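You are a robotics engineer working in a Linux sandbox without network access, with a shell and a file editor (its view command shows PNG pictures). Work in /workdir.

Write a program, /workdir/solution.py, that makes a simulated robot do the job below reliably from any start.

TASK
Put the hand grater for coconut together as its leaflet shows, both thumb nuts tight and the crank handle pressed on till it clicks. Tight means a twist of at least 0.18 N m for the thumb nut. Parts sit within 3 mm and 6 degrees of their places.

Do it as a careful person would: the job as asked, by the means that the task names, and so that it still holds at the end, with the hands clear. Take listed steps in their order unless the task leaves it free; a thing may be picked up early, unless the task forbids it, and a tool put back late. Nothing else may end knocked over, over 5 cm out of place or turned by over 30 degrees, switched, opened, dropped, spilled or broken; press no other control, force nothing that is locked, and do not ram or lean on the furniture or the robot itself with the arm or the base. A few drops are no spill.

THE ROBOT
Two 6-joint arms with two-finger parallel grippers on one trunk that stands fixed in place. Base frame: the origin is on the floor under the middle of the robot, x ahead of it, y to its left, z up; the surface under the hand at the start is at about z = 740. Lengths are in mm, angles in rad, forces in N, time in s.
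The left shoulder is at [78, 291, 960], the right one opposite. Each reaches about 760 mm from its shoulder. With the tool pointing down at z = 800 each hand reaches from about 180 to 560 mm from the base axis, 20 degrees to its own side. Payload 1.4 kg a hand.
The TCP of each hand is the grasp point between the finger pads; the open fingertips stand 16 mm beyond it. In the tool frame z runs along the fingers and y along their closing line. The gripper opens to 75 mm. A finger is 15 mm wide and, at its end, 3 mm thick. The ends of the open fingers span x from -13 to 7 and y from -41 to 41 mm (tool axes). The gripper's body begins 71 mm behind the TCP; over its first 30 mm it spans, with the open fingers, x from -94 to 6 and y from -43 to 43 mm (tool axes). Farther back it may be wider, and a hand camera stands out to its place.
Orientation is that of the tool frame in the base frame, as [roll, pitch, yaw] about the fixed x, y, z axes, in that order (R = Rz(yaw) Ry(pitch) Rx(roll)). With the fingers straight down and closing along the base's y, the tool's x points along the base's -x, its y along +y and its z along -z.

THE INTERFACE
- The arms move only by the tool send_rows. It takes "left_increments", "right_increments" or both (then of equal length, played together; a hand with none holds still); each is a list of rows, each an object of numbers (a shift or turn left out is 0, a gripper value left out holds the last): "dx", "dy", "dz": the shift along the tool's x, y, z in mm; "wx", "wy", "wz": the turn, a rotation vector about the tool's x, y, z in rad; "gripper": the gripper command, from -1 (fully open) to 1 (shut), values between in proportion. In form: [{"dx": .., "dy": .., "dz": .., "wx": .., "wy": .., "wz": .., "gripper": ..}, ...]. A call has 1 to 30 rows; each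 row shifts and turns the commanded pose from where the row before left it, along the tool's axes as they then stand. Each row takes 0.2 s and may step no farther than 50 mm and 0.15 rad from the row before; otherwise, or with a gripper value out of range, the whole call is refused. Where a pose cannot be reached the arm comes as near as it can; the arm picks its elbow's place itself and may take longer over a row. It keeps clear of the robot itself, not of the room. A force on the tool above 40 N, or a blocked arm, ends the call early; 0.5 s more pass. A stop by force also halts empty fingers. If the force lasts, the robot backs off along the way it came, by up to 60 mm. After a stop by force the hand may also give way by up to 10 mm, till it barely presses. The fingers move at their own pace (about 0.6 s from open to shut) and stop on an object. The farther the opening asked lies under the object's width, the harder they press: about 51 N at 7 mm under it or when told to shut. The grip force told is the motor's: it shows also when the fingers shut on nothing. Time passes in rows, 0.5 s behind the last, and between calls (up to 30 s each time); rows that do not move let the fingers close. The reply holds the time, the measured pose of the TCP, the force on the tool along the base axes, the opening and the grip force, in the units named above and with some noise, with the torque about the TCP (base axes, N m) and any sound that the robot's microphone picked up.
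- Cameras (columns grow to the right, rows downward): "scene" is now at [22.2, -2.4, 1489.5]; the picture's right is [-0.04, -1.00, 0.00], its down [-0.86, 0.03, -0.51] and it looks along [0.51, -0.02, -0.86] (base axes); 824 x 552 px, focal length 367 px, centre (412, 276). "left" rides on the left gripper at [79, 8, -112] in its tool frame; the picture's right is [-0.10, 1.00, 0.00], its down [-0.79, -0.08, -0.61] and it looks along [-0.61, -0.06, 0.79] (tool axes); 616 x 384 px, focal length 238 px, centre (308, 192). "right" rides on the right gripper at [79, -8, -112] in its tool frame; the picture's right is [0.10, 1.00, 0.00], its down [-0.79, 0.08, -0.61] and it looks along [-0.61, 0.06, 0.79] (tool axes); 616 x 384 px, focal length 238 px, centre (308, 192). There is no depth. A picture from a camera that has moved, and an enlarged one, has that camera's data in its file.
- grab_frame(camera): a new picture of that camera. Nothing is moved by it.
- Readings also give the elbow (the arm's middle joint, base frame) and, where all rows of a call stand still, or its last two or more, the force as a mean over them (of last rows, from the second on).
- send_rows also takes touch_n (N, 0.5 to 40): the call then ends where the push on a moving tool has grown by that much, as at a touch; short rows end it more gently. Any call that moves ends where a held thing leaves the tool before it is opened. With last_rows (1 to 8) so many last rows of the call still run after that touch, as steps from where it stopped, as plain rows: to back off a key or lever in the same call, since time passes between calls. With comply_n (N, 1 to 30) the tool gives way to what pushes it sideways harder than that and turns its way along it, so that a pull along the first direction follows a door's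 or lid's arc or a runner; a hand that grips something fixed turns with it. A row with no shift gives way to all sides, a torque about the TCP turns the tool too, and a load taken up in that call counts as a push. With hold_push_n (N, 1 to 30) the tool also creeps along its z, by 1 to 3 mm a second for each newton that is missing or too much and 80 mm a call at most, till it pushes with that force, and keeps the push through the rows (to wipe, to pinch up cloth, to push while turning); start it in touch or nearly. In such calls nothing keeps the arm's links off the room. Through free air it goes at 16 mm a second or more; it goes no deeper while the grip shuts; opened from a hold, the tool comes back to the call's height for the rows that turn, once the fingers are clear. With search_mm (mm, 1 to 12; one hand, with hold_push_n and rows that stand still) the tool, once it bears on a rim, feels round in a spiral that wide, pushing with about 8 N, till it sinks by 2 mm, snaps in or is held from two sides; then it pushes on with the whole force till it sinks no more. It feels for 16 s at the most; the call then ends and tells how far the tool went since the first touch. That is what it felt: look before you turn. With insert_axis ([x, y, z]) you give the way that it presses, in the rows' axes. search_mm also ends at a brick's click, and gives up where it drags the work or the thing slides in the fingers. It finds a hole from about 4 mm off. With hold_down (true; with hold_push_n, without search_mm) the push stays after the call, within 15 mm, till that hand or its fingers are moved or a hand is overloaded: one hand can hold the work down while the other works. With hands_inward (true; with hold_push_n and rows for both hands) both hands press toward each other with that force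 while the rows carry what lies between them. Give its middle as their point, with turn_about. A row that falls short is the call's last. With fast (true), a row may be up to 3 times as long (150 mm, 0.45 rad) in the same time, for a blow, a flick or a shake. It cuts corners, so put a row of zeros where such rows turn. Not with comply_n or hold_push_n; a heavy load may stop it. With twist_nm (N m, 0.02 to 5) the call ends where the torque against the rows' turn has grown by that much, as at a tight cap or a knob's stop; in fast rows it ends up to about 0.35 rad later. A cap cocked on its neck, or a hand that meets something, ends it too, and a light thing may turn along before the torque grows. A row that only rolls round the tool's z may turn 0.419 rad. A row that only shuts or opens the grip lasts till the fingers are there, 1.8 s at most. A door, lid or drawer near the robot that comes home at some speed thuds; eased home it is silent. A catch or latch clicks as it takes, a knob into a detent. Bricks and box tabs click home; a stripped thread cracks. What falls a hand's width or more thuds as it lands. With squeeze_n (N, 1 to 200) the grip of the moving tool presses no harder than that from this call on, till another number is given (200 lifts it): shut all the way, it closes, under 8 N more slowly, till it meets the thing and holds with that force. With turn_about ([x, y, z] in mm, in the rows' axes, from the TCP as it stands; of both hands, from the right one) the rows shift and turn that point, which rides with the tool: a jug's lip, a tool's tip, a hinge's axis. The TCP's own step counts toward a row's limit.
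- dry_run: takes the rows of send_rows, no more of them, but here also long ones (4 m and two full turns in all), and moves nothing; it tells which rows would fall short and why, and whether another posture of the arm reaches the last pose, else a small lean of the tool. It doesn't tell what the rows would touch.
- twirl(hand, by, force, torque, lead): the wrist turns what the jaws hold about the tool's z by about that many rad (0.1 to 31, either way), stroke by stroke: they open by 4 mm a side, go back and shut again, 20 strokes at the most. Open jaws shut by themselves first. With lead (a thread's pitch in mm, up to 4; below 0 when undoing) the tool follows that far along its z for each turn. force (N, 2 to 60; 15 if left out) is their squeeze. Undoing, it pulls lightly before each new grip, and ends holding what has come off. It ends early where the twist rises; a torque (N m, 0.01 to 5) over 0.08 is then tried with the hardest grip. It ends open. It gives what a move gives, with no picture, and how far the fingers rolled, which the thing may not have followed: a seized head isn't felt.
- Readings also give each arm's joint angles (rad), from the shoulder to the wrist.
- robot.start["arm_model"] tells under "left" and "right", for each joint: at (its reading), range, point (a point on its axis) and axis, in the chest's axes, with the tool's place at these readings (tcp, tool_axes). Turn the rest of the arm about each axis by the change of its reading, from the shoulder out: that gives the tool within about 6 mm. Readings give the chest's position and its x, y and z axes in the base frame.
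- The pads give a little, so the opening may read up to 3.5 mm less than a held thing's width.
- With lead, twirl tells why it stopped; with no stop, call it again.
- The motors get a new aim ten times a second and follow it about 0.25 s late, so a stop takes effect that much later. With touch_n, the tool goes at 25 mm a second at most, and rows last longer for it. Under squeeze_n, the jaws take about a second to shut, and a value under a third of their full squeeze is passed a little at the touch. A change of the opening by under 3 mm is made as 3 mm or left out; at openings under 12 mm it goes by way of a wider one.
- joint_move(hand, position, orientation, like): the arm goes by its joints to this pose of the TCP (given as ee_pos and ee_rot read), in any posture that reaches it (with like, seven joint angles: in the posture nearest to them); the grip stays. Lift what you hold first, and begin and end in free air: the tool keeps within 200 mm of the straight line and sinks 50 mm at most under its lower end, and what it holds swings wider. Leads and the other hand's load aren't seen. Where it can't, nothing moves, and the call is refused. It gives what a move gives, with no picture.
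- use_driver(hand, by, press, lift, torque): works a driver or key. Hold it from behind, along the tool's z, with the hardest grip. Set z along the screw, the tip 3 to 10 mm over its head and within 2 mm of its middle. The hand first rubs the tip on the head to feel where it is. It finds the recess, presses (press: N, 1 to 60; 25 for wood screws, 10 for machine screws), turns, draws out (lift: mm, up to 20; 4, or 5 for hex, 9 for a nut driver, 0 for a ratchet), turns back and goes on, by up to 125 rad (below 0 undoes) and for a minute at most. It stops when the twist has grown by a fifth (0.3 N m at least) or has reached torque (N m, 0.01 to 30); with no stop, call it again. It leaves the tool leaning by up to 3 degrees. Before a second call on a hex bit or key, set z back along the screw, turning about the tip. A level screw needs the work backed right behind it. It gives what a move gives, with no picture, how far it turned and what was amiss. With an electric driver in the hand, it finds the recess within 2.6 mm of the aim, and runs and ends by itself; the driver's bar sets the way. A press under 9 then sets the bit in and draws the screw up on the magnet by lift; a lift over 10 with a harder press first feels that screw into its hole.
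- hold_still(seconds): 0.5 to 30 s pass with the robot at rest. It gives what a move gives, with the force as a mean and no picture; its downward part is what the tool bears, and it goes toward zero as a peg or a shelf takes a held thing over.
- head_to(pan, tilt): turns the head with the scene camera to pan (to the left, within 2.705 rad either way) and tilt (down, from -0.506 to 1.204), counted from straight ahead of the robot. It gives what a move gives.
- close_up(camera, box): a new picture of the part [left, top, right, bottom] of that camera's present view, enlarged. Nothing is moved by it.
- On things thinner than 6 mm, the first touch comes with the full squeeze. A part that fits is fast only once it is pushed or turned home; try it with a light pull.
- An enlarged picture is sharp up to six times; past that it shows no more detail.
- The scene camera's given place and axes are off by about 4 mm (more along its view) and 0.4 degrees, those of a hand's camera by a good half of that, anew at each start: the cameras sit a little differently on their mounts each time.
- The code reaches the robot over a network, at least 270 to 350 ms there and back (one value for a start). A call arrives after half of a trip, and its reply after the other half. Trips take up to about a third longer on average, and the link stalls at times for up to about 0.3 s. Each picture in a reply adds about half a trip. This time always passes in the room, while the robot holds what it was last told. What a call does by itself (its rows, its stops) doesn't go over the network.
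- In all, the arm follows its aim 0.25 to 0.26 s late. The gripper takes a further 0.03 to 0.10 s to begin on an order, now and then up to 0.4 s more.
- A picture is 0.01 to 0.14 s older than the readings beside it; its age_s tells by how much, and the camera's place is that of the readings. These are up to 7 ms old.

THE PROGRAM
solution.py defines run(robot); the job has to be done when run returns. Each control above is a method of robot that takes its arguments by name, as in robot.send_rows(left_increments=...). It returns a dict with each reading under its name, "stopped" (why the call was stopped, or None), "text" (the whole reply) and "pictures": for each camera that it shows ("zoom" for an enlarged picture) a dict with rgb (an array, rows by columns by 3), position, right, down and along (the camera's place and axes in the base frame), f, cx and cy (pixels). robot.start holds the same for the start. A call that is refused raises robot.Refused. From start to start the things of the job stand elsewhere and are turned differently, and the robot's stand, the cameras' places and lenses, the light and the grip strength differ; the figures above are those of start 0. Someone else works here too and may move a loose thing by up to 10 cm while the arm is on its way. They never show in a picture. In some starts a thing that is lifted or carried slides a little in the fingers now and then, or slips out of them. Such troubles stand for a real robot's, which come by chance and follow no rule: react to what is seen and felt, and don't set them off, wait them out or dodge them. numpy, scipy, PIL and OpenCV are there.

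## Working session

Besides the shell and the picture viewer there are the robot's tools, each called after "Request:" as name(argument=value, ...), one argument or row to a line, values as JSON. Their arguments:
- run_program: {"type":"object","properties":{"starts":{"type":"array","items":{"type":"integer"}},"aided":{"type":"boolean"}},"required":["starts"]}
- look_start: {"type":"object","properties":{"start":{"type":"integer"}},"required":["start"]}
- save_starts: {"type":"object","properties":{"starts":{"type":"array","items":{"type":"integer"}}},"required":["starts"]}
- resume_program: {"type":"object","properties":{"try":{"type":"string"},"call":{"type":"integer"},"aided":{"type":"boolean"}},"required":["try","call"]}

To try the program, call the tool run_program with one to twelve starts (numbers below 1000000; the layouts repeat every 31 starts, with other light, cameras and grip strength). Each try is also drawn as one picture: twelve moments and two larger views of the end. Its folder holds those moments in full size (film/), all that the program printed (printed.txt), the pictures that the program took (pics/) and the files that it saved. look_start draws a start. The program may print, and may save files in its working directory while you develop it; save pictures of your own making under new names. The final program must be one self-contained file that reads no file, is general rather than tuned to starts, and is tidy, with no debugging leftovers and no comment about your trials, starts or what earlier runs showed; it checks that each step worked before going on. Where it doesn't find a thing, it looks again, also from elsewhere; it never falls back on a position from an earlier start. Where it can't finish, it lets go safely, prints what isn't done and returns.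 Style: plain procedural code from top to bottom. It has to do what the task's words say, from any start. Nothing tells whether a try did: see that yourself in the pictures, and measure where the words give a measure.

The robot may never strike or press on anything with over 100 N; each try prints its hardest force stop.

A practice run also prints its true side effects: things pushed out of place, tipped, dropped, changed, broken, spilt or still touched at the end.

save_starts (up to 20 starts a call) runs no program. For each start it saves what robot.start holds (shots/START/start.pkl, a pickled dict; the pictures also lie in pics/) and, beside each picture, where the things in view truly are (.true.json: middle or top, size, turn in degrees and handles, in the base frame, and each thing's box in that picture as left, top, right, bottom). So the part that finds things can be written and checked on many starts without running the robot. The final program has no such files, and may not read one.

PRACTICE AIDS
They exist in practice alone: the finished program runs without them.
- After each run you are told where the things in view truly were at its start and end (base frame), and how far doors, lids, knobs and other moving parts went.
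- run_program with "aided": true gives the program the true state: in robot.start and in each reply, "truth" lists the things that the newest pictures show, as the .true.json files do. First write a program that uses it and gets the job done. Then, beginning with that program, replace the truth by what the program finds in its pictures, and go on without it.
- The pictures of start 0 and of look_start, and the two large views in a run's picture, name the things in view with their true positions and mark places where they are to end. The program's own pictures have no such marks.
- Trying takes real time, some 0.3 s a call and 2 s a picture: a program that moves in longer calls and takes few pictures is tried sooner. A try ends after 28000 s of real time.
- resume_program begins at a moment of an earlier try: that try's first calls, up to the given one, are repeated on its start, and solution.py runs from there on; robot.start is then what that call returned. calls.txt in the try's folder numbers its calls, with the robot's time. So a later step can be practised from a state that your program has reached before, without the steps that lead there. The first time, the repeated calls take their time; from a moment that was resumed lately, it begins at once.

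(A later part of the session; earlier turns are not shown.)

```bash
cd /workdir; cat src/m0_head.py src/m1_geometry.py src/m2_parts.py
```

```text
"""Puts the hand grater for coconut together in the order of its leaflet.

The hand cameras find the parts and measure them against models of their edges. Each measure also
corrects a model of how the soft arms' true poses differ from their readings. Lengths are in mm.
"""
from functools import lru_cache
from types import SimpleNamespace as Bag

import cv2
import numpy as np
from numpy.linalg import inv, norm
from scipy.spatial.transform import Rotation

TABLE = 740.
HANDS = ('left', 'right')
PAINTS = ('red', 'brass', 'black', 'steel', 'wood')
UP = np.array([0., 0., 1.])
DEG = np.pi / 180

# What is known while the program runs; run() fills it.
now = Bag()


class Trouble(Exception):
    """A move did not go as meant."""


# ---------------------------------------------------------------- geometry

def rot(w):
    return cv2.Rodrigues(np.asarray(w, float))[0]


def rotvec(R):
    return Rotation.from_matrix(R).as_rotvec()


def unit(v):
    return v / np.maximum(np.linalg.norm(v, axis=-1, keepdims=True), 1e-12)


def pose(p=(0, 0, 0), w=(0, 0, 0)):
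    """A 4x4 pose from a shift and a rotation vector."""
    T = np.eye(4)
    T[:3, :3], T[:3, 3] = rot(w), p
    return T


def twist(x):
    return pose(x[:3], x[3:])


def untwist(T):
    return np.r_[T[:3, 3], rotvec(T[:3, :3])]


def apply(T, P):
    """Points P under a pose, or under a stack of poses."""
    P = np.asarray(P, float)
    if P.ndim == 1:
        return T[..., :3, :3] @ P + T[..., :3, 3]
    return P @ np.swapaxes(T[..., :3, :3], -1, -2) + T[..., None, :3, 3]


def shifted(T, d):
    """A pose, or a stack of poses, shifted along the outer axes."""
    T = T.copy()
    T[..., :3, 3] += d
    return T


def axes(x, y, z, p):
    T = np.eye(4)
    T[:3] = np.c_[x, y, z, p]
    return T


def gap(A, B):
    """Distance and angle between two poses."""
    d = untwist(inv(A) @ B)
    return norm(d[:3]), norm(d[3:])


def loft(rings, paint='steel', bevel=0., crease=.6):
    """A convex solid through rings of corners: its face planes, and its edges with their two faces."""
    rings = np.asarray(rings, float)
    corners, after = rings.reshape(-1, 3), np.roll(rings, -1, 1)
    middle = corners.mean(0)
    sides = unit(np.cross(after[1:] - rings[:-1], rings[1:] - after[:-1]))
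    sides *= np.sign(np.sum(sides * (rings[:-1] + after[1:] - 2 * middle), -1))[..., None]
    caps = [unit(np.cross(ring, np.roll(ring, -1, 0)).sum(0)) for ring in (rings[0], rings[-1])]
    caps = [n * np.sign(n @ (ring.mean(0) - middle)) for n, ring in zip(caps, (rings[0], rings[-1]))]
    faces = np.concatenate([np.tile(caps[0], rings[:1, :, :1].shape), sides, np.tile(caps[1], rings[:1, :, :1].shape)])
    a, b, n1, n2 = [np.concatenate(pair).reshape(-1, 3) for pair in (
        (rings, rings[:-1]), (after, rings[1:]), (faces[:-1], np.roll(sides, 1, 1)), (faces[1:], sides))]
    normals = np.concatenate([sides.reshape(-1, 3), caps])
    return Bag(a=a, b=b, n1=n1, n2=n2, sharp=np.sum(n1 * n2, 1) < np.cos(crease), normals=normals,
               offsets=(corners @ normals.T).max(0), corners=corners, middle=middle,
               radius=norm(corners - middle, axis=1).max(), paint=paint, bevel=bevel)


def prism(outline, low, high, axis=2, **look):
    return loft([np.insert(np.asarray(outline, float), axis, h, axis=1) for h in (low, high)], **look)


def box(x0, x1, y0, y1, z0, z1, **look):
    return prism([(x0, y0), (x1, y0), (x1, y1), (x0, y1)], z0, z1, **look)


def lathe(profile, at=(0, 0), axis=2, sides=24, **look):
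    """A round solid from (height, radius) pairs."""
    t = np.arange(sides) * 2 * np.pi / sides
    return loft([np.insert(np.c_[np.cos(t), np.sin(t)] * r + at, axis, h, axis=1) for h, r in profile], **look)


def clearance(solids, P, far=40.):
    """About how far each point lies outside the solids (below 0 inside), up to far."""
    d = np.full(len(P), far)
    for s in solids:
        near = np.flatnonzero(np.sum((P - s.middle) ** 2, 1) < (s.radius + far) ** 2)
        if len(near):
            d[near] = np.minimum(d[near], (P[near] @ s.normals.T - s.offsets).max(1))
    return d


def hidden(solids, P, eye, margin):
    """Which of the sight lines from P to eye pass through a solid that is grown by margin."""
    hit = np.zeros(len(P), bool)
    rays = unit(P - eye)
    for s in solids:
        to = s.middle - eye
        near = np.flatnonzero(~hit & (to @ to - (rays @ to) ** 2 < (s.radius + 2 * abs(margin)) ** 2))
        if len(near):
            a, b = P[near] @ s.normals.T - s.offsets - margin, s.normals @ eye - s.offsets - margin
            t = a / np.where(np.abs(a - b) < 1e-9, 1e-9, a - b)
            enter = np.where(a > 0, np.where(b <= 0, t, 9), 0).max(1)
            hit[near] = enter < np.where((a <= 0) & (b > 0), t, 1).min(1)
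    return hit


def shape(solids, step=1.5):
    """A body made of solids: points along its true edges, without the seams between the solids."""
    columns = []
    for s in solids:
        length = norm(s.b - s.a, axis=1)
        count = np.maximum(1, np.round(length / step)).astype(int)
        e = np.repeat(np.arange(len(count)), count)
        along = (np.concatenate([np.arange(k) for k in count]) + .5) / count[e]
        columns.append((s.a[e] + along[:, None] * (s.b - s.a)[e], unit(s.b - s.a)[e], s.n1[e], s.n2[e], s.sharp[e],
                        (length / count)[e], np.full(len(e), s.bevel), np.full(len(e), PAINTS.index(s.paint))))
    p, t, n1, n2, sharp, length, bevel, paint = [np.concatenate(c) for c in zip(*columns)]
    hollow, left, right = [clearance(solids, p + .2 * unit(d), 1.) < 0 for d in (n1 + n2, n1 - n2, n2 - n1)]
    k = np.where(hollow, (left != right) & sharp, ~left & ~right)
    corners = np.concatenate([s.corners for s in solids])
    dots = np.concatenate([corners, p[k]])
    return Bag(solids=solids, corners=corners, dots=dots[np.unique(np.round(dots / 6), axis=0, return_index=True)[1]],
               p=p[k], t=t[k], n1=n1[k], n2=n2[k], sharp=sharp[k], length=length[k], bevel=(bevel * ~hollow)[k],
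               hollow=hollow[k], paint=paint[k])


# ---------------------------------------------------------------- the parts

def frame_solids():
    """x runs along the roller."""
    solids = [box(-100, 100, -80, 80, 0, 18, paint='red', bevel=3.)]
    for s in (1, -1):
        solids.append(box(s * 52, s * 68, -68, 68, 18, 82, paint='red', bevel=.7))
        for t in (1, -1):
            pillar = [(t * 14.5, 82), (t * 68, 82), (t * 68, 128), (t * 17.5, 128), (t * 14.5, 125)]
            solids.append(prism(pillar, s * 52, s * 68, axis=0, paint='red', bevel=.7))
        solids.append(lathe([(128, 3), (143, 3), (144, 2)], at=(s * 60, s * 55), sides=12))
        solids.append(box(-30, 30, s * 67.5, s * 73, 18, 22.3, paint='red', bevel=.8))
    return solids


def pan_solids():
    def rounded(x, y, r):
        t = np.linspace(0, np.pi / 2, 5)
        return np.concatenate([np.c_[np.cos(t + k * np.pi / 2), np.sin(t + k * np.pi / 2)] * r + (a * (x - r), b * (y - r))
                               for k, (a, b) in enumerate([(1, 1), (-1, 1), (-1, -1), (1, -1)])])
    outer, inner = rounded(48, 65, 9.5), rounded(45.4, 62.4, 6.9)
    return [prism(rounded(45.8, 62.8, 7.3), 0, 2.6)] + [prism([outer[k - 1], outer[k], inner[k], inner[k - 1]], 1.6, 36, bevel=.15)
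                                     for k in range(len(outer))]


def block_solids():
    look = dict(paint='brass', bevel=.3)
    solids = [box(-8.7, 8.7, -6.5, 6.5, 0, 12, **look)]
    for t in (1, -1):
        solids.append(prism([(t * 6.5, 0), (t * 14, 0), (t * 14, 44), (t * 9.5, 44), (t * 6.5, 40)], -8.7, 8.7, axis=0, **look))
        solids += [box(s * 8.7, s * 11.5, t * 10, t * 20, 0, 44, **look) for s in (1, -1)]
    return solids


def roller_solids():
    """x runs from the drum's middle to the long end."""
    return [lathe([(a, r), (b, r)], axis=0, sides=sides, bevel=.4) for a, b, r, sides in (
        (-44.5, 44.5, 23, 36), (-47, -44.5, 11, 24), (44.5, 47, 11, 24), (-76, -47, 6, 20), (47, 106, 6, 20))]


def hopper_solids():
    solids = [box(-70, 70, -68, -25.5, 0, 2.5, bevel=.2), box(-70, 70, 25.5, 68, 0, 2.5, bevel=.2)]
    for s in (1, -1):
        solids += [box(s * 30.5, s * 70, -25.5, 25.5, 0, 2.5, bevel=.2), box(-33, 33, s * 25.5, s * 28, 2.5, 50, bevel=.3),
                   box(s * 30.5, s * 33, -25.5, 25.5, 2.5, 50, bevel=.3), lathe([(2.4, 4), (2.7, 4)], at=(s * 60, s * 55), sides=12)]
    return solids


def nut_solids():
    return [lathe([(0, 7.8), (14, 7.8)], paint='black', bevel=.5), lathe([(14, 13.4), (28, 13.4)], paint='black', bevel=.7)]


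def crank_solids():
    """x runs from the bore's mouth outward; the arm hangs along -z."""
    return [lathe([(0, 13.1), (25, 13.1)], axis=0, paint='black', bevel=.7),
            box(18.4, 25, -6.8, 6.8, -65, -11.3, paint='black', bevel=.7),
            lathe([(25, 7), (29, 10.2), (65, 10.2), (69, 7)], at=(0, -55), axis=0, paint='wood', crease=1.2)]


def pusher_solids():
    knob = [(63, 9), (64, 12), (66, 14.2), (69, 15), (76, 15), (79, 14.2), (81, 12), (82, 9)]
    return [box(-27.5, 27.5, -24, 24, 0, 46, paint='wood', bevel=1.5), box(-34, 34, -29, 29, 46, 52, paint='wood', bevel=1.5),
            lathe([(52, 9), (63, 9)], paint='wood', sides=16), lathe(knob, paint='wood')]


SHAPES = {kind: shape(solids()) for kind, solids in dict(
    frame=frame_solids, pan=pan_solids, block=block_solids, roller=roller_solids, hopper=hopper_solids,
    nut=nut_solids, crank=crank_solids, pusher=pusher_solids).items()}
NAMES = ('frame', 'pan', 'block 1', 'block 2', 'roller', 'hopper', 'nut 1', 'nut 2', 'crank', 'pusher')


def kind_of(name):
    return name.split()[0]
```

```bash
cd /workdir; cat src/m3_arms.py src/m4_vision.py
```

```text
# ---------------------------------------------------------------- the arms

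ARM_BASE = {'left': pose((60, 300, 960)), 'right': pose((60, -300, 960))}
UPPER_ARM, FOREARM, WRIST, CROOK = 264., 252.3, 73.8, .2402
TCP = np.array([44., 0., 166.6])
JOINT_LOW = np.array([-2.58, -1.536, CROOK, -1.536, -1.536, -2.059])
JOINT_HIGH = np.array([2.58, 2.059, 3.054, 1.536, 1.536, 2.059])


def chain(q):
    """The tool's pose over the arm's base."""
    return (pose(w=(0, 0, q[0])) @ pose((20, 0, 0), (0, q[1], 0)) @ pose((0, 0, UPPER_ARM), (0, q[2] - CROOK, 0))
            @ pose((0, 0, FOREARM), (0, q[3] + CROOK, 0)) @ pose((0, 0, WRIST), (q[4], 0, 0))
            @ pose(w=(0, 0, q[5])) @ pose(TCP))


def joints(T):
    """The joint angles for a tool pose, or a stack of them, over the arm's base. Out of reach, the elbow overstretches."""
    W, x, z = apply(T, -TCP), T[..., :3, 0], T[..., :3, 2]
    turn = np.arctan2(W[..., 1], W[..., 0])
    c, s = np.cos(turn), np.sin(turn)
    lean = np.arctan2(z[..., 0] * c + z[..., 1] * s, z[..., 2]) % (2 * np.pi)
    r, h = np.hypot(W[..., 0], W[..., 1]) - 20 - WRIST * np.sin(lean), W[..., 2] - WRIST * np.cos(lean)
    k = (r * r + h * h - UPPER_ARM ** 2 - FOREARM ** 2) / (2 * UPPER_ARM * FOREARM)
    bend = np.arccos(np.clip(k, -1, 1))
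    shoulder = np.arctan2(r, h) - np.arctan2(FOREARM * np.sin(bend), UPPER_ARM + FOREARM * np.cos(bend))
    ex = np.stack([np.cos(lean) * c, np.cos(lean) * s, -np.sin(lean)], -1)
    return np.stack([turn, shoulder, bend + CROOK - np.sqrt(2 * np.maximum(k - 1, 0)), lean - shoulder - bend - CROOK,
                     np.arcsin(np.clip(z[..., 0] * s - z[..., 1] * c, -1, 1)),
                     np.arctan2(np.sum(x * np.cross(z, ex), -1), np.sum(x * ex, -1))], -1)


def levers(q):
    """How the TCP shifts as each joint turns: one row for each joint."""
    return np.array([chain(q + d)[:3, 3] - chain(q)[:3, 3] for d in np.eye(6) * 1e-5]) / 1e-5


def finger_solids(opening):
    solids = [box(-97, 12, -46, 46, -90, -61)]
    for s in (1, -1):
        rings = [[(x, s * (opening / 2 + y), z) for x, y in ((6, 0), (6, thick), (back, thick), (back, 0))]
                 for z, back, thick in ((16, -8, 3), (0, -19, 5), (-15, -33, 9), (-33, -50, 17), (-53, -94, 24), (-63, -94, 24))]
        solids += [loft(pair) for pair in zip(rings, rings[1:])]
    return solids


@lru_cache(None)
def gripper_shape(opening):
    """The fingers, the motor, and the camera on its rod."""
    return shape(finger_solids(opening) + [box(-98, -8, -34, 34, -215, -90), box(-8, 66, -17, 17, -134, -106),
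                                           box(66, 109, -29, 29, -139, -96)], step=6.)


# ---------------------------------------------------------------- what is known, as one Kalman filter
#
# For each hand: steady errors of its joints, passing errors of its joints, a shift of its base and a shift
# of its camera. For each part: a shift from its noted pose, which is told on the table, the frame or a hand.

SLOT = {name: slice(a, a + n) for name, a, n in
        [(hand, 24 * i, 24) for i, hand in enumerate(HANDS)] + [(name, 48 + 6 * i, 6) for i, name in enumerate(NAMES)]}
PASSING = np.array([.25, .3, .3, .4, .45, .6]) * DEG


def read_pose(reply, hand):
    return pose(reply[hand + '_ee_pos'], Rotation.from_euler('xyz', reply[hand + '_ee_rot']).as_rotvec())


def camera_pose(picture):
    u, _, v = np.linalg.svd(np.c_[picture['right'], picture['down'], picture['along']])
    return axes(*(u @ v).T, picture['position'])


def begin(robot):
    start = robot.start
    now.robot, now.reply, now.parts = robot, start, {}
    now.x = np.zeros(SLOT[NAMES[-1]].stop)
    now.P = np.zeros((len(now.x), len(now.x)))
    now.read = {hand: read_pose(start, hand) for hand in HANDS}
    now.mount = {hand: inv(now.read[hand]) @ camera_pose(start['pictures'][hand]) for hand in HANDS}
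    now.lens = {hand: Bag(f=p['f'], centre=np.array([p['cx'], p['cy']])) for hand, p in start['pictures'].items()}
    now.seen_at = {hand: read_joints(hand) for hand in HANDS}
    now.order, now.sag = dict(now.seen_at), {hand: Bag(by=np.zeros(6), at=np.zeros(6)) for hand in HANDS}
    for hand in HANDS:
        now.P[SLOT[hand], SLOT[hand]] = np.diag(np.r_[[2.5 * DEG] * 6, PASSING, [25] * 3, [DEG] * 3, [2] * 3, [.3 * DEG] * 3] ** 2)
        H = slope(lambda: tool(hand), [hand])
        absorb(H, np.diag([1 / 12 ** 2] * 3 + [0] * 3), np.zeros(6))


def read_joints(hand):
    return joints(inv(ARM_BASE[hand]) @ now.read[hand])


def arm_errors(hand):
    k = now.x[SLOT[hand]]
    return ARM_BASE[hand] @ twist(k[12:18]), k[:6] + k[6:12]


def tool(hand):
    """Where the tool truly is."""
    base, errors = arm_errors(hand)
    return base @ chain(read_joints(hand) + errors)


def mount(hand):
    return now.mount[hand] @ twist(now.x[SLOT[hand]][18:])


def camera(hand):
    return tool(hand) @ mount(hand)


def joint_room(hand, T):
    """How far the joints stay from their limits (rad) at a true tool pose, or at each of a stack of them."""
    base, errors = arm_errors(hand)
    true = joints(inv(base) @ T)
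    room = np.minimum(true - errors - JOINT_LOW, JOINT_HIGH - true + errors)
    room[..., 2] = np.minimum(room[..., 2], true[..., 2] - CROOK) / 2 - .1
    return room.min(-1)


def where(name):
    """The pose of a part, a tool or the table."""
    if name == 'table':
        return np.eye(4)
    return tool(name) if name in HANDS else where(now.parts[name].on) @ relative(name)


def relative(name):
    return now.parts[name].pose @ twist(now.x[SLOT[name]])


def spread(mm, rad):
    """The doubt in a pose, as a covariance, from its spread along and about the axes."""
    return np.diag(np.r_[np.broadcast_to(mm, 3), np.broadcast_to(rad, 3)] ** 2)


def seen_from(T, doubt):
    """A doubt in the axes of the pose T."""
    back = inv(T)
    change = np.kron(np.eye(2), back[:3, :3])
    change[:3, 3:] = np.cross(back[:3, 3], back[:3, :3].T).T
    return change @ doubt @ change.T


def flat_spread(T, mm, rad):
    """The doubt in the pose T of a thing that may have slid and turned on a level face."""
    return seen_from(shifted(T, -T[:3, 3]), spread((mm, mm, .3), (.004, .004, rad)))


def grip_spread(T, mm, rad):
    """The doubt in the pose T, in a tool's axes, of a thing that may have slid and turned between the pads."""
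    return seen_from(T, spread((mm, .1 + mm / 8, mm), (rad / 4, rad, rad / 4)))


def note(name, on, T, doubt):
    """Note a part anew at the pose T on its carrier, with that much doubt in its own axes."""
    now.parts[name] = Bag(on=on, pose=T, shape=SHAPES[kind_of(name)])
    k = SLOT[name]
    now.x[k] = now.P[k] = now.P[:, k] = 0
    now.P[k, k] = doubt


def doubt_more(name, doubt):
    now.P[SLOT[name], SLOT[name]] += doubt


def slope(pose_now, names):
    """How a pose changes, in its own axes, with the filter's numbers for these hands and parts."""
    H, back = np.zeros((6, len(now.x))), inv(pose_now())
    for name in set(names) & set(SLOT):
        for i in range(SLOT[name].start, SLOT[name].stop):
            now.x[i] += 1e-6
            D = back @ pose_now() / 1e-6
            now.x[i] -= 1e-6
            H[:, i] = D[0, 3], D[1, 3], D[2, 3], D[2, 1], D[0, 2], D[1, 0]
    return H


def absorb(H, weight, pull):
    """Take in a measure of a pose, given by its information matrix and vector."""
    gain = now.P @ H.T @ inv(np.eye(6) + weight @ H @ now.P @ H.T)
    now.x += gain @ pull
    now.P -= gain @ weight @ H @ now.P
    now.P = (now.P + now.P.T) / 2


def fade(hand):
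    """The passing errors of the joints change as the arm moves."""
    q = read_joints(hand)
    moved = norm(q - now.seen_at[hand])
    keep = np.exp(-moved / 1.2 - .1 * min(1, moved / .03))
    k = slice(SLOT[hand].start + 6, SLOT[hand].start + 12)
    now.x[k] *= keep
    now.P[k] *= keep
    now.P[:, k] *= keep
    now.P[k, k] += np.diag(PASSING ** 2) * (1 - keep ** 2)
    now.seen_at[hand] = q


# ---------------------------------------------------------------- measuring a part in a picture

def project(view, P):
    return P[..., :2] / np.maximum(P[..., 2:], 1) * view.f + view.centre


def paint_maps(rgb):
    """For each paint, the pixels that may show it."""
    r, g, b = np.moveaxis(np.log(cv2.GaussianBlur(rgb.astype(np.float32), (0, 0), .9) + 6), 2, 0)
    rosy, warm, light = r + b - 2 * g, r - b, (r + g + b) / 3
    plain = np.abs(rosy) < .26
    return np.array([(rosy > .22) & (r - g > .35), (rosy < -.24) & (warm > .75), (warm < .45) & plain & (light < 4.45),
                     (warm < .42) & plain & (light > 3.7), (warm > .42) & plain])


def as_view(hand, picture):
    """A picture made ready for measuring: log brightness, log colour, and the gripper that hides part of it."""
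    fade(hand)
    g = np.log(cv2.GaussianBlur(picture['rgb'].astype(np.float32), (0, 0), .7) + 18)
    return Bag(hand=hand, rgb=picture['rgb'], f=picture['f'], centre=np.array([picture['cx'], picture['cy']]) - .5,
               image=np.dstack([g.mean(2), 1.6 * (g[..., 0] - g[..., 1]), 1.2 * (g[..., 2] - g[..., 1])]), edges=None,
               paints=paint_maps(picture['rgb']), read=now.read[hand],
               gripper=(finger_solids(now.reply[hand + '_gripper_width']), inv(mount(hand)), 1.5))


def pixels(maps, layer, u):
    u = np.round(u).astype(int)
    return maps[layer, u[..., 1].clip(0, maps.shape[1] - 1), u[..., 0].clip(0, maps.shape[2] - 1)]


def edge_maps(view):
    """For eight directions, how clear an edge runs across that direction at each pixel."""
    if view.edges is None:
        gx, gy = [cv2.Sobel(view.image, cv2.CV_32F, a, 1 - a) / 4 for a in (1, 0)]
        xx, xy, yy = np.sum(gx * gx, 2), np.sum(gx * gy, 2), np.sum(gy * gy, 2)
        g = [np.sqrt(np.maximum(xx * c * c + 2 * xy * c * s + yy * s * s, 0))
             for c, s in np.float32([(np.cos(a), np.sin(a)) for a in np.arange(8) * np.pi / 8])]
        g = [np.maximum(g[k] - 1.5 * g[k - 4], 0) for k in range(8)]
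        view.edges = np.array([cv2.GaussianBlur(cv2.dilate(e / (e + .1), np.ones((2, 2))), (0, 0), 1.1) for e in g])
    return view.edges


def edge_points(view, body, T, covers, spacing=4.):
    """The edges of a body at T (camera axes) that show: points in its axes, pixels and outward normals."""
    eye = inv(T)[:3, 3]
    f1, f2 = np.sum((eye - body.p) * body.n1, 1) > 0, np.sum((eye - body.p) * body.n2, 1) > 0
    i = np.flatnonzero((f1 != f2) | (body.sharp & f1))
    sight = unit(eye - body.p[i])
    corner, out = unit(body.n1[i] + body.n2[i]), unit(np.cross(body.t[i], sight))
    out *= np.where(np.sum(out * corner, 1) < 0, -1, 1)[:, None]
    rim = (f1 != f2)[i] & ~body.hollow[i]
    P = body.p[i] + body.bevel[i, None] * (
        np.where(rim[:, None], out, corner) - corner / np.maximum(np.sum(corner * body.n1[i], 1), .3)[:, None])
    C = apply(T, P)
    u = project(view, C)
    run = (project(view, C + .1 * body.t[i] @ T[:3, :3].T) - u) * 10
    good = ((C[:, 2] > 20) & (u > 3).all(1) & (u < np.array(view.rgb.shape[1::-1]) - 4).all(1)
            & (np.abs(np.sum(sight * body.t[i], 1)) < .97))
    length = norm(run, axis=1) * body.length[i] * good
    k = np.flatnonzero(np.diff(np.floor(np.cumsum(length) / max(spacing, length.sum() / 900)), prepend=0) > 0)
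    k = k[~hidden(body.solids, body.p[i[k]], eye, -.15)]
    for solids, S, margin in covers:
        k = k[~hidden(solids, apply(inv(S), C[k]), inv(S)[:3, 3], margin)]
    n = unit(run[k, ::-1] * (1, -1))
    n *= np.where(np.sum(n * (project(view, C[k] + .1 * out[k] @ T[:3, :3].T) - u[k]), 1) < 0, -1, 1)[:, None]
    g = np.c_[n, -np.sum(n * C[k, :2], 1) / C[k, 2]] * (view.f / C[k, 2:]) @ T[:3, :3]
    return Bag(P=P[k], u=u[k], n=n, rim=rim[k], paint=body.paint[i[k]], slope=np.c_[g, np.cross(P[k], g)])


def edges_near(view, points, reach):
    """Offsets and strengths of the clearest edges along each point's normal."""
    steps = np.arange(-reach - 2, reach + 3)[None, :, None] * points.n[:, None] + points.u[:, None]
    along = points.n[:, None, ::-1] * (1, -1)
    line = sum(cv2.remap(view.image, np.float32(steps + k * along), None, cv2.INTER_LINEAR, borderMode=cv2.BORDER_REPLICATE)
               for k in range(-2, 3)) / 5
    g = norm(line[:, 2:] - line[:, :-2], axis=2)
    a, b, c = g[:, :-2], g[:, 1:-1], g[:, 2:]
    peak = np.where((b > a) & (b >= c), b, 0)
    offset = np.arange(-reach, reach + 1) + np.clip(.5 * (a - c) / np.minimum(a - 2 * b + c, -1e-6), -.5, .5)
    best = np.argsort(-peak, 1)[:, :4]
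    peak = np.take_along_axis(peak, best, 1)
    return np.take_along_axis(offset, best, 1), peak ** 2 / (peak ** 2 + .06 ** 2)


def edge_score(view, u, n):
    """How well sets of pixels u lie on edges that have the normals n."""
    return pixels(edge_maps(view), np.round(np.arctan2(n[:, 1], n[:, 0]) * 8 / np.pi).astype(int) % 8, u).mean(-1)


def refine(view, body, T, expected, doubt, covers):
    """Draw the body from T onto the picture's edges. It is expected at a pose with that covariance."""
    for reach, blur in ((7, 2.4), (4, 1.2), (3, .8)):
        points = edge_points(view, body, T, covers)
        if len(points.u) < 12:
            return None
        offset, strength = edges_near(view, points, reach)
        J, prior, d = points.slope, untwist(inv(T) @ expected), np.zeros(6)
        for width in blur * np.linspace(1.6, 1, 5):
            w = strength * np.exp(-.5 * ((offset - (J @ d)[:, None]) / width) ** 2)
            w /= w.sum(1, keepdims=True) + .15
            weight, pull = .3 / width ** 2 * (J.T * w.sum(1)) @ J, .3 / width ** 2 * J.T @ (w * offset).sum(1)
            d = prior + doubt @ np.linalg.solve(np.eye(6) + weight @ doubt, pull - weight @ prior)
        T = T @ twist(d)
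    # Neighbouring points share the model's faults, so many of them tell no more than a few.
    trust = min(1, 70 / len(w)) / (1 + (.25 * view.f / np.median(apply(T, points.P)[:, 2])) ** 2)
    weight, pull = trust * weight, trust * (pull - weight @ d + weight @ untwist(inv(expected) @ T))
    strained = np.linalg.solve(np.eye(6) + weight @ doubt, pull)
    quality, surprise = w.sum(1).mean(), np.sqrt(strained @ doubt @ strained)
    painted = pixels(view.paints, points.paint, points.u - (2 + view.f / 250) * points.n).mean()
    return Bag(T=T, weight=weight, pull=pull, count=len(w), quality=quality, surprise=surprise,
               painted=painted, good=quality > .58 and painted > .25 and surprise < 5.5)


def match(view, body, expected, doubt, covers):
    """Find a body near its expected pose: a coarse search over the ways in which it is most in doubt, then refine."""
    points = edge_points(view, body, expected, covers)
    if len(points.u) < 12:
        return None
    root = np.linalg.cholesky(doubt)
    _, pace, ways = np.linalg.svd(points.slope @ root / np.sqrt(len(points.u)), full_matrices=False)
    starts = [np.zeros(6)]
    if pace[0] > 1:
        step = 1.3
        while np.prod(2 * np.floor(3 * pace / step) + 1) > 9000:
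            step *= 1.1
        z = np.stack(np.meshgrid(*[np.arange(-k, k + 1) * step / s for s, k in zip(pace, np.floor(3 * pace / step))]), -1)
        z = z.reshape(-1, 6)
        z = z[norm(z, axis=1) < 3.6]
        shifts = z @ ways @ root.T
        few = slice(None, None, 1 + len(points.u) // 160)
        moved = np.einsum('kij,nj->kni', Rotation.from_rotvec(shifts[:, 3:]).as_matrix(), points.P[few]) + shifts[:, None, :3]
        score = edge_score(view, project(view, apply(expected, moved)), points.n[few]) * (1 - .01 * np.sum(z * z, 1))
        starts = []
        while len(starts) < 3 and score.max() > 0:
            best = score.argmax()
            starts.append(shifts[best])
            score[(norm((z - z[best]) * pace, axis=1) < 2.5 * step) | (score < .75 * score[best])] = 0
    fits = [refine(view, body, expected @ twist(d), expected, doubt, covers) for d in starts]
    return max(filter(None, fits), key=lambda fit: fit.quality - .004 * fit.surprise ** 2, default=None)


def covers_in(view, name=None):
    """What may hide a part: the gripper and the other parts."""
    back = inv(camera(view.hand))
    return [view.gripper] + [(part.shape.solids, back @ where(n), .3) for n, part in now.parts.items() if n != name]


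def measure(view, name, leeway=()):
    """Measure a part in a view and, if it is found there, take the measure in.

    Where it does not fit well, it may have shifted: each of the doubts in leeway is then tried in turn.
    """
    hand, part = view.hand, now.parts[name]

    def in_camera():
        return inv(camera(hand)) @ where(name)

    expected = in_camera()
    corners = apply(expected, part.shape.corners)
    u = project(view, corners)
    if corners[:, 2].max() < 30 or (u.max(0) < 0).any() or (u.min(0) > view.rgb.shape[1::-1]).any():
        return None
    H, covers = slope(in_camera, [hand, name, part.on]), covers_in(view, name)
    slack = spread(.25, .35 / np.ptp(part.shape.corners, axis=0).max())
    fit, added = None, 0
    for more in (0, *leeway):
        if fit and fit.good and fit.quality > .68:
            break
        new = match(view, part.shape, expected, H @ now.P @ H.T + slack + more, covers)
        if new and (not fit or (new.good, new.quality) > (fit.good, fit.quality + .04)):
            fit, added = new, more
    if fit and fit.good:
        doubt_more(name, added)
        loosen = inv(np.eye(6) + fit.weight @ slack)
        absorb(H, loosen @ fit.weight, loosen @ fit.pull)
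    return fit
```

```bash
cd /workdir; cat src/m5_motion.py src/m6_plan.py
```

```text
# ---------------------------------------------------------------- keeping clear

CELL, CORNER, CELLS = 10., np.array([0., -900.]), (100, 180)
PLATFORM = Bag(front=178., side=495., top=845.)


def cell_of(P):
    index = np.clip((P[..., :2] - CORNER) // CELL, 0, np.array(CELLS) - 1).astype(int)
    return index[..., 0], index[..., 1]


def other(hand):
    return HANDS[1 - HANDS.index(hand)]


def held_by(hand):
    return next((name for name, part in now.parts.items() if part.on == hand), None)


def obstacles(skip=()):
    """The parts that stand about, as shapes with their poses."""
    return [(part.shape, where(name)) for name, part in now.parts.items() if name not in skip and part.on not in HANDS]


def room_over_clutter(P):
    """How far points stay over the table, the other things on it and the robot's own platform."""
    platform = np.max([P[:, 0] - PLATFORM.front, np.abs(P[:, 1]) - PLATFORM.side, P[:, 2] - PLATFORM.top], 0)
    return min((P[:, 2] - now.ground[cell_of(P)]).min(), platform.min())


def room_for(body, T, things, far=25., lift=0.):
    """How much room, up to far, a body at T has to the things and, if it were lifted, to what lies below."""
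    P = apply(T, body.dots)
    room, low, high = min(far, room_over_clutter(P + UP * lift)), P.min(0) - far, P.max(0) + far
    for thing, S in things:
        Q = apply(S, thing.dots)
        Q = Q[((Q > low) & (Q < high)).all(1)]
        if len(Q) and room > 0:
            room = min(room, clearance(body.solids, apply(inv(T), Q), room).min(),
                       clearance(thing.solids, apply(inv(S), P), room).min())
    return room


def hand_room(T, opening, things):
    return room_for(gripper_shape(round(opening / 2) * 2), T, things)


# ---------------------------------------------------------------- moving
#
# The program keeps the joint angles that each arm was last ordered to. The joints are springs, so an order
# beyond a touch gives a known push. They also stick, so a fine move ends with a small shake that dies away.

STIFFNESS = np.array([80., 80., 80., 10., 10., 10.]) * 1000
SHAKE = np.outer([0, 1.2, -.9, .6, -.3, 0, 0], [.6, 1, -1, 1, 1, 1]) * DEG
NO_PUSH = np.zeros(3)


def call(name, **args):
    try:
        reply = getattr(now.robot, name)(**args)
    except now.robot.Refused as why:
        raise Trouble(f'{name} was refused: {why}')
    if 'left_ee_pos' in reply:
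        now.reply, now.read = reply, {hand: read_pose(reply, hand) for hand in HANDS}
    return reply


def opening_of(hand):
    return now.reply[hand + '_gripper_width']


def grip_value(opening):
    return float(np.clip(1 - opening / 37.6, -1, 1))


def as_row(T):
    return dict(zip(('dx', 'dy', 'dz', 'wx', 'wy', 'wz'), map(float, untwist(T))))


def order_for(hand, T, push=NO_PUSH):
    """The order that brings the tool truly to T, where it pushes with that force."""
    base, errors = arm_errors(hand)
    q = joints(inv(base) @ T)
    return q - errors - now.sag[hand].by + (levers(q) @ push / STIFFNESS if push is not NO_PUSH else 0)


def paced(orders, step=40., turn=.13):
    """Evenly paced orders along a line of them, without its first."""
    poses = [chain(q) for q in orders]
    cost = np.cumsum([0] + [max(d / step, a / turn) + 1e-9 for d, a in map(gap, poses, poses[1:])])
    marks = np.linspace(0, cost[-1], int(cost[-1]) + 2)[1:]
    return list(np.transpose([np.interp(marks, cost, column) for column in np.transpose(orders)]))


def straight(hand, order, step):
    """Orders that take the tool from the last order to a new one on a straight line."""
    A, B = chain(now.order[hand]), chain(order)
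    way = untwist(inv(A) @ B)
    return paced([now.order[hand]] + [joints(A @ twist(way * s)) for s in (.25, .5, .75)] + [order], step)


def play(hand, orders, opening=None, **options):
    """Send one row for each order."""
    for first in range(0, len(orders), 30):
        line = [now.order[hand]] + [np.clip(q, JOINT_LOW + .008, JOINT_HIGH - .008) for q in orders[first:first + 30]]
        rows = [as_row(inv(chain(a)) @ chain(b)) for a, b in zip(line, line[1:])]
        if opening is not None and first == 0:
            rows[0]['gripper'] = grip_value(opening)
        reply = call('send_rows', **{hand + '_increments': rows}, **options)
        now.order[hand] = line[-1]
        if reply['stopped'] or 'out of reach' in reply['text']:
            now.order[hand] = read_joints(hand)
            raise Trouble(f"the {hand} arm stopped: {reply['stopped'] or 'out of reach'}")


def slide(hand, T, push=NO_PUSH, step=25.):
    play(hand, straight(hand, order_for(hand, T, push), step))


def ease(hand, T, push=NO_PUSH, step=25., shake=1.):
    """Go straight to a true pose and shake the joints' friction out there."""
    order = order_for(hand, T, push)
    play(hand, straight(hand, order, step)[:-1] + list(order + SHAKE * shake))


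def ease_in_air(hand, T, step=25.):
    """As ease, where nothing is touched: what the joints then lack of their order is their sag."""
    ease(hand, T, step=step)
    sag, order = now.sag[hand], now.order[hand]
    sag.by = sag.by + (read_joints(hand) - order - sag.by) * min(1, .6 + norm(order - sag.at))
    sag.at = order


def settle(hand, T, mm=1., deg=.8, tries=3):
    for _ in range(tries):
        ease_in_air(hand, T)
        off, turned = gap(tool(hand), T)
        if off < mm and turned < deg * DEG:
            break


def set_grip(hand, opening, **options):
    call('send_rows', **{hand + '_increments': [{'gripper': grip_value(opening)}]}, **options)
    if opening == 0 or abs(opening_of(hand) - opening) > 3:
        call('hold_still', seconds=.5)


def route(hand, goal, opening):
    """Legs of true poses from here to the goal that keep clear of everything: direct, or over the top."""
    base, errors = arm_errors(hand)
    things, load, start = obstacles(), held_by(hand), tool(hand)

    def room(T):
        free = hand_room(T, opening, things)
        return min(free, room_for(now.parts[load].shape, T @ relative(load), things)) if load else free

    def angles(T):
        q = joints(inv(base) @ T)
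        slack = np.array([.03, .03, .25, .03, .03, .03])
        return np.clip(q, JOINT_LOW + np.maximum(errors, 0) + slack, JOINT_HIGH + np.minimum(errors, 0) - slack)

    ends = [(T[:3, 3], room(T)) for T in (start, goal)]
    first, last = joints(inv(base) @ start), joints(inv(base) @ goal)
    top = max(start[2, 3], goal[2, 3])
    for height, inward in [(None, 0)] + [(top + h, back) for h in (0, 30, 60, 100, 150, 200) for back in (0, 70, 150)]:
        stops = [first, last]
        if height is not None:
            for T in (start, goal):
                toward = unit((base[:3, 3] - T[:3, 3]) * (1, 1, 0))
                stops.insert(-1, angles(shifted(T, UP * (height - T[2, 3]) + toward * inward)))
        legs = [[base @ chain(q) for q in np.linspace(a, b, int(np.abs(b - a).max() / .04) + 2)]
                for a, b in zip(stops, stops[1:]) if np.abs(b - a).max() > 1e-3]
        if all(room(T) >= min(20, *[free - 2 + .15 * norm(T[:3, 3] - p) for p, free in ends]) for leg in legs for T in leg):
            return legs
    raise Trouble(f'no free way for the {hand} hand')


def travel(hand, goal, opening=None):
    """Take the hand to a true pose along a free way, and open it meanwhile if told."""
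    orders = [now.order[hand]]
    for leg in route(hand, goal, max(opening or 0, opening_of(hand))):
        orders += paced([orders[-1]] + [order_for(hand, T) for T in leg[1:]])
        orders.append(orders[-1])
    play(hand, orders[1:] or orders, opening)


# ---------------------------------------------------------------- looking

def photo(hand, P=None):
    """A view from a hand camera, enlarged round the points P if they leave room for that."""
    if P is not None:
        wide = now.lens[hand]
        size = wide.centre * 2
        u = project(wide, apply(inv(camera(hand)), P))
        low, high = np.clip(u.min(0) - 18, 0, size), np.clip(u.max(0) + 18, 0, size * (1, .78))
        half = size / 2 * max(.33, ((high - low) / size).max())
        if half[0] < .4 * size[0]:
            middle = np.clip((low + high) / 2, half, size - half)
            box_px = [int(v) for v in np.r_[middle - half, middle + half]]
            return as_view(hand, call('close_up', camera=hand, box=box_px)['pictures']['zoom'])
    return as_view(hand, call('grab_frame', camera=hand)['pictures'][hand])


def leeway(name):
    """How a part may have shifted unnoticed."""
    on = now.parts[name].on
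    if on == 'table':
        return [flat_spread(where(name), 4, .06)]
    return [grip_spread(relative(name), 1.5, .04), grip_spread(relative(name), 5, .15)] if on in HANDS else [spread(2.5, .03)]


def look(hand, *names, at=None):
    """Measure the named parts, and the others in view with them. Tells whether all named ones were found."""
    if at is None and names:
        at = np.concatenate([apply(where(n), now.parts[n].shape.corners) for n in names])
    view = photo(hand, at)
    order = sorted(now.parts, key=lambda n: (n != 'frame', -np.ptp(now.parts[n].shape.corners, axis=0).prod()))
    if held_by(hand):
        doubt_more(held_by(hand), grip_spread(relative(held_by(hand)), .15, .004))
    now.fits = {n: measure(view, n, leeway(n) if n in names else ()) for n in order if now.parts[n].on != other(hand)}
    now.view = view
    return all(now.fits[n] and now.fits[n].good for n in names)


def must_see(hand, *names, at=None):
    if not look(hand, *names, at=at):
        raise Trouble(f"the {hand} camera does not find the {' and '.join(names)}")
# ---------------------------------------------------------------- choosing hands and grips

def grips_at(point, closing, width, opening, tilts=range(-60, 61, 10), down=(0, 0, -1), cost=0., beyond=0.):
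    """Grips that close on a point of a part along a line, either way round, tilted about that line."""
    found = []
    for y in (np.array(closing, float), -np.array(closing, float)):
        for tilt in tilts:
            z = rot(y * tilt * DEG) @ down
            found.append(Bag(T=axes(np.cross(y, z), y, z, point) @ pose((2, 0, -beyond)), width=width, opening=opening,
                             cost=cost + (tilt / 60) ** 2))
    return found


def spins(axis, step):
    return [pose(w=np.array(axis) * a * DEG) for a in range(0, 360, step)]


def spun(grips, turns):
    return [Bag(**{**vars(grip), 'T': S @ grip.T}) for S in turns for grip in grips]


HALF_TURNS = spins(UP, 180)
GRIPS = dict(
    pan=spun(sum([grips_at((x, 63.7, 29), (0, 1, 0), 2.6, 16, tilts=range(-40, 41, 10), cost=abs(x) / 80) for x in (0, 22, -22)]
                 + [grips_at((46.7, y, 27), (1, 0, 0), 2.6, 16, cost=.5) for y in (0, 46, -46)], []), HALF_TURNS),
    block=spun(grips_at((0, 14, 33), (1, 0, 0), 23, 44), HALF_TURNS),
    roller=spun(grips_at((2, 0, 0), (0, 1, 0), 46, 70, tilts=range(-45, 46, 15)), spins((1, 0, 0), 15)),
    hopper=grips_at((0, 0, 36), (0, 1, 0), 56, 75) + grips_at((0, 0, 36), (1, 0, 0), 66, 75, cost=.3),
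    nut=spun(grips_at((0, 0, 21), (0, 1, 0), 26, 48, tilts=range(-45, 46, 15)), spins(UP, 15)[:12]),
    crank=grips_at((21.7, 0, -28), (1, 0, 0), 6.6, 26, down=(0, -1, 0), beyond=7, tilts=range(-40, 41, 10))
    + grips_at((21.7, 0, -28), (1, 0, 0), 6.6, 26, down=(0, 1, 0), beyond=7, tilts=range(-40, 41, 10)),
    pusher=spun(grips_at((0, 0, 73), (0, 1, 0), 30, 54, tilts=range(-60, 61, 15)), spins(UP, 15)[:12]),
    frame=spun(sum([grips_at((60, y, 104), (1, 0, 0), 16, 40) for y in (-45, 45)], []), HALF_TURNS))
AHEAD = 45.


def backed(T, d):
    return T @ pose((0, 0, -d))


def pick_poses(T):
    """The poses that a pick with the tool at T goes through."""
    return [T, backed(T, AHEAD / 2), backed(T, AHEAD), shifted(T, UP * 35)]


def strain(hand, stacks):
    """A cost for how near the joints come to their limits in these poses; endless if too near."""
    room = np.min([joint_room(hand, T) for T in stacks], 0)
    return np.where(room > .04, 1.5 * np.exp(-room / .12), np.inf)


def crowding(poses, opening, things):
    """A cost for how near the gripper comes to things in these poses; endless if too near."""
    least = np.inf
    for T in poses:
        least = min(least, hand_room(T, opening, things))
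        if least < 1.5:
            return np.inf
    return 1.5 * np.exp(-least / 3)


def put_poses(goal, grip):
    T = goal.T @ grip.T
    return [T, shifted(T, goal.above / 2), backed(T, 30)]


def take_costs(hand, take):
    """What it costs in strain and lean to pick with the tool at each of a stack of poses."""
    near = apply(take, np.array([(109., 0, -96), (109, 0, -139), (-98, 0, -215), (-97, 0, -53)]))
    blocked = (near[..., 2] < np.where(near[..., 0] < PLATFORM.front + 15, PLATFORM.top + 10, TABLE + 5)).any(-1)
    return np.where(blocked, np.inf, strain(hand, pick_poses(take)) + 1 + take[..., 2, 2])


def put_costs(grips, goals, hands):
    """What it costs in strain and lean to put a part down: for each hand, goal and grip."""
    put = np.array([goal.T for goal in goals])[:, None] @ np.array([grip.T for grip in grips])
    above = np.array([goal.above for goal in goals])[:, None]
    return (np.array([strain(hand, [put, shifted(put, above), backed(put, 30)]) for hand in hands]) + 1 + put[..., 2, 2]
            + np.array([grip.cost for grip in grips]) + np.array([goal.cost for goal in goals])[:, None])


def choose(name, goals, start=None, hands=HANDS, grips=None, patience=300):
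    """The best hand, grip and goal to take a part from its pose to one of the goals, or None."""
    grips, things, best = grips or GRIPS[kind_of(name)], obstacles([name]), None
    if not goals:
        return None
    start = where(name) if start is None else start
    take = start @ np.array([grip.T for grip in grips])
    costs = put_costs(grips, goals, hands) + np.array([take_costs(hand, take) for hand in hands])[:, None]
    at_start, checks = {}, 0
    for index in np.argsort(costs, axis=None):
        h, k, g = np.unravel_index(index, costs.shape)
        if costs[h, k, g] >= (best.cost - .15 if best else np.inf) or checks > patience:
            break
        if g not in at_start:
            at_start[g] = crowding(pick_poses(take[g])[:3], grips[g].opening, things + [(now.parts[name].shape, start)])
        cost = costs[h, k, g] + at_start[g]
        if cost < (best.cost if best else np.inf):
            checks += 1
            cost += crowding(put_poses(goals[k], grips[g]), grips[g].width + 10, things)
            if cost < (best.cost if best else np.inf):
                best = Bag(hand=hands[h], grip=grips[g], goal=goals[k], cost=cost)
    return best


def goal_on(on, T, above, cost=0.):
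    """A place for a part on the frame or the table, and where it is brought first, in that carrier's axes."""
    S = where(on)
    return Bag(on=on, pose=T, T=S @ T, above=S[:3, :3] @ above, way=-unit(np.array(above, float)), far=norm(above), cost=cost)


def pan_goals():
    """The gripper is too wide for the walls, so the pan is set down short, if need be with its far end raised."""
    goals = [goal_on('frame', S @ pose((0, -72, 22.5), (pitch * DEG, 0, 0)) @ pose((0, 72 - short, 0)) @ turn,
                     S[:3, :3] @ (0, -45, 120), pitch / 25 + short / 100)
             for S in HALF_TURNS for turn in HALF_TURNS for short in (30, 36, 44, 53) for pitch in (0, 8, 15)]
    others = obstacles(['pan', 'frame'])
    return [goal for goal in goals if room_for(SHAPES['pan'], goal.T, others) > 3]


def footprint(body, T, grow=0):
    """The cells under a body at T."""
    cells = np.zeros(CELLS, np.uint8)
    corners = (apply(T, body.corners)[:, 1::-1] - CORNER[::-1]) / CELL - .5
    cv2.fillConvexPoly(cells, cv2.convexHull(np.int32(corners * 16)), 1, shift=4)
    return cv2.dilate(cells, np.ones((2 * grow + 1,) * 2)) > 0


def elbow_room(things):
    """For each cell, how far off the table's edge, the clutter and the things are."""
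    free = now.table & (now.ground <= TABLE) & ~np.any([footprint(*thing) for thing in things] + [~now.table], 0)
    return cv2.distanceTransform(np.uint8(free), cv2.DIST_L2, 5) * CELL


def spots(name, start, keep_clear=False):
    """Free places on the table for a part that stands as at start."""
    body, found = now.parts[name].shape, []
    room = np.where(keep_clear, 0, elbow_room(obstacles([name])))
    middle = apply(start, body.corners.mean(0)) * (1, 1, 0)
    places = np.stack(np.meshgrid(np.arange(200, 700, 25), np.arange(-700, 701, 25), [0]), -1).reshape(-1, 3)
    places = places[(room[cell_of(places)] > 30) & (np.hypot(places[:, 0] - 60, np.abs(places[:, 1]) - 300) < 560)]
    for turn in spins(UP, 30):
        T = turn @ shifted(start, -middle)
        least = room[cell_of(apply(T, body.dots[::3]) + places[:, None])].min(1)
        found += [goal_on('table', shifted(T, p), UP * 30, 3 * np.exp(-free / 20) + norm(p - middle) / 500)
                  for p, free in zip(places, least) if free >= 25]
    return found


def relay(name, goals, keep_clear=False):
    """A plan that sets a part down where it can be taken anew for one of the goals, or None."""
    grips, things = GRIPS[kind_of(name)], obstacles([name])
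    G, places = np.array([grip.T for grip in grips]), spots(name, where(name), keep_clear)
    if not places or not goals:
        return None
    ends = put_costs(grips, goals, HANDS)
    for h, g in zip(*np.nonzero(np.isfinite(ends.min(1)))):
        k = ends[h, :, g].argmin()
        ends[h, :, g] += crowding(put_poses(goals[k], grips[g]), grips[g].width + 10, things)
    ends = ends.min(1)
    useful = np.argsort(ends.min(0))[:24]
    take = np.array([place.T for place in places])[:, None] @ G[useful]
    again = np.min([take_costs(hand, take) + ends[h, useful] for h, hand in enumerate(HANDS)], (0, 2))
    for place, cost in zip(places, again):
        place.cost += cost
    places = sorted((place for place in places if place.cost < np.inf), key=lambda place: place.cost)
    for _ in range(12):
        plan = choose(name, places[:150] + places[150::1 + len(places) // 150])
        if not plan or choose(name, goals, start=plan.goal.T):
            return plan
        places = [place for place in places if gap(place.T, plan.goal.T) @ np.array([1, 80]) > 60]
    return None
```

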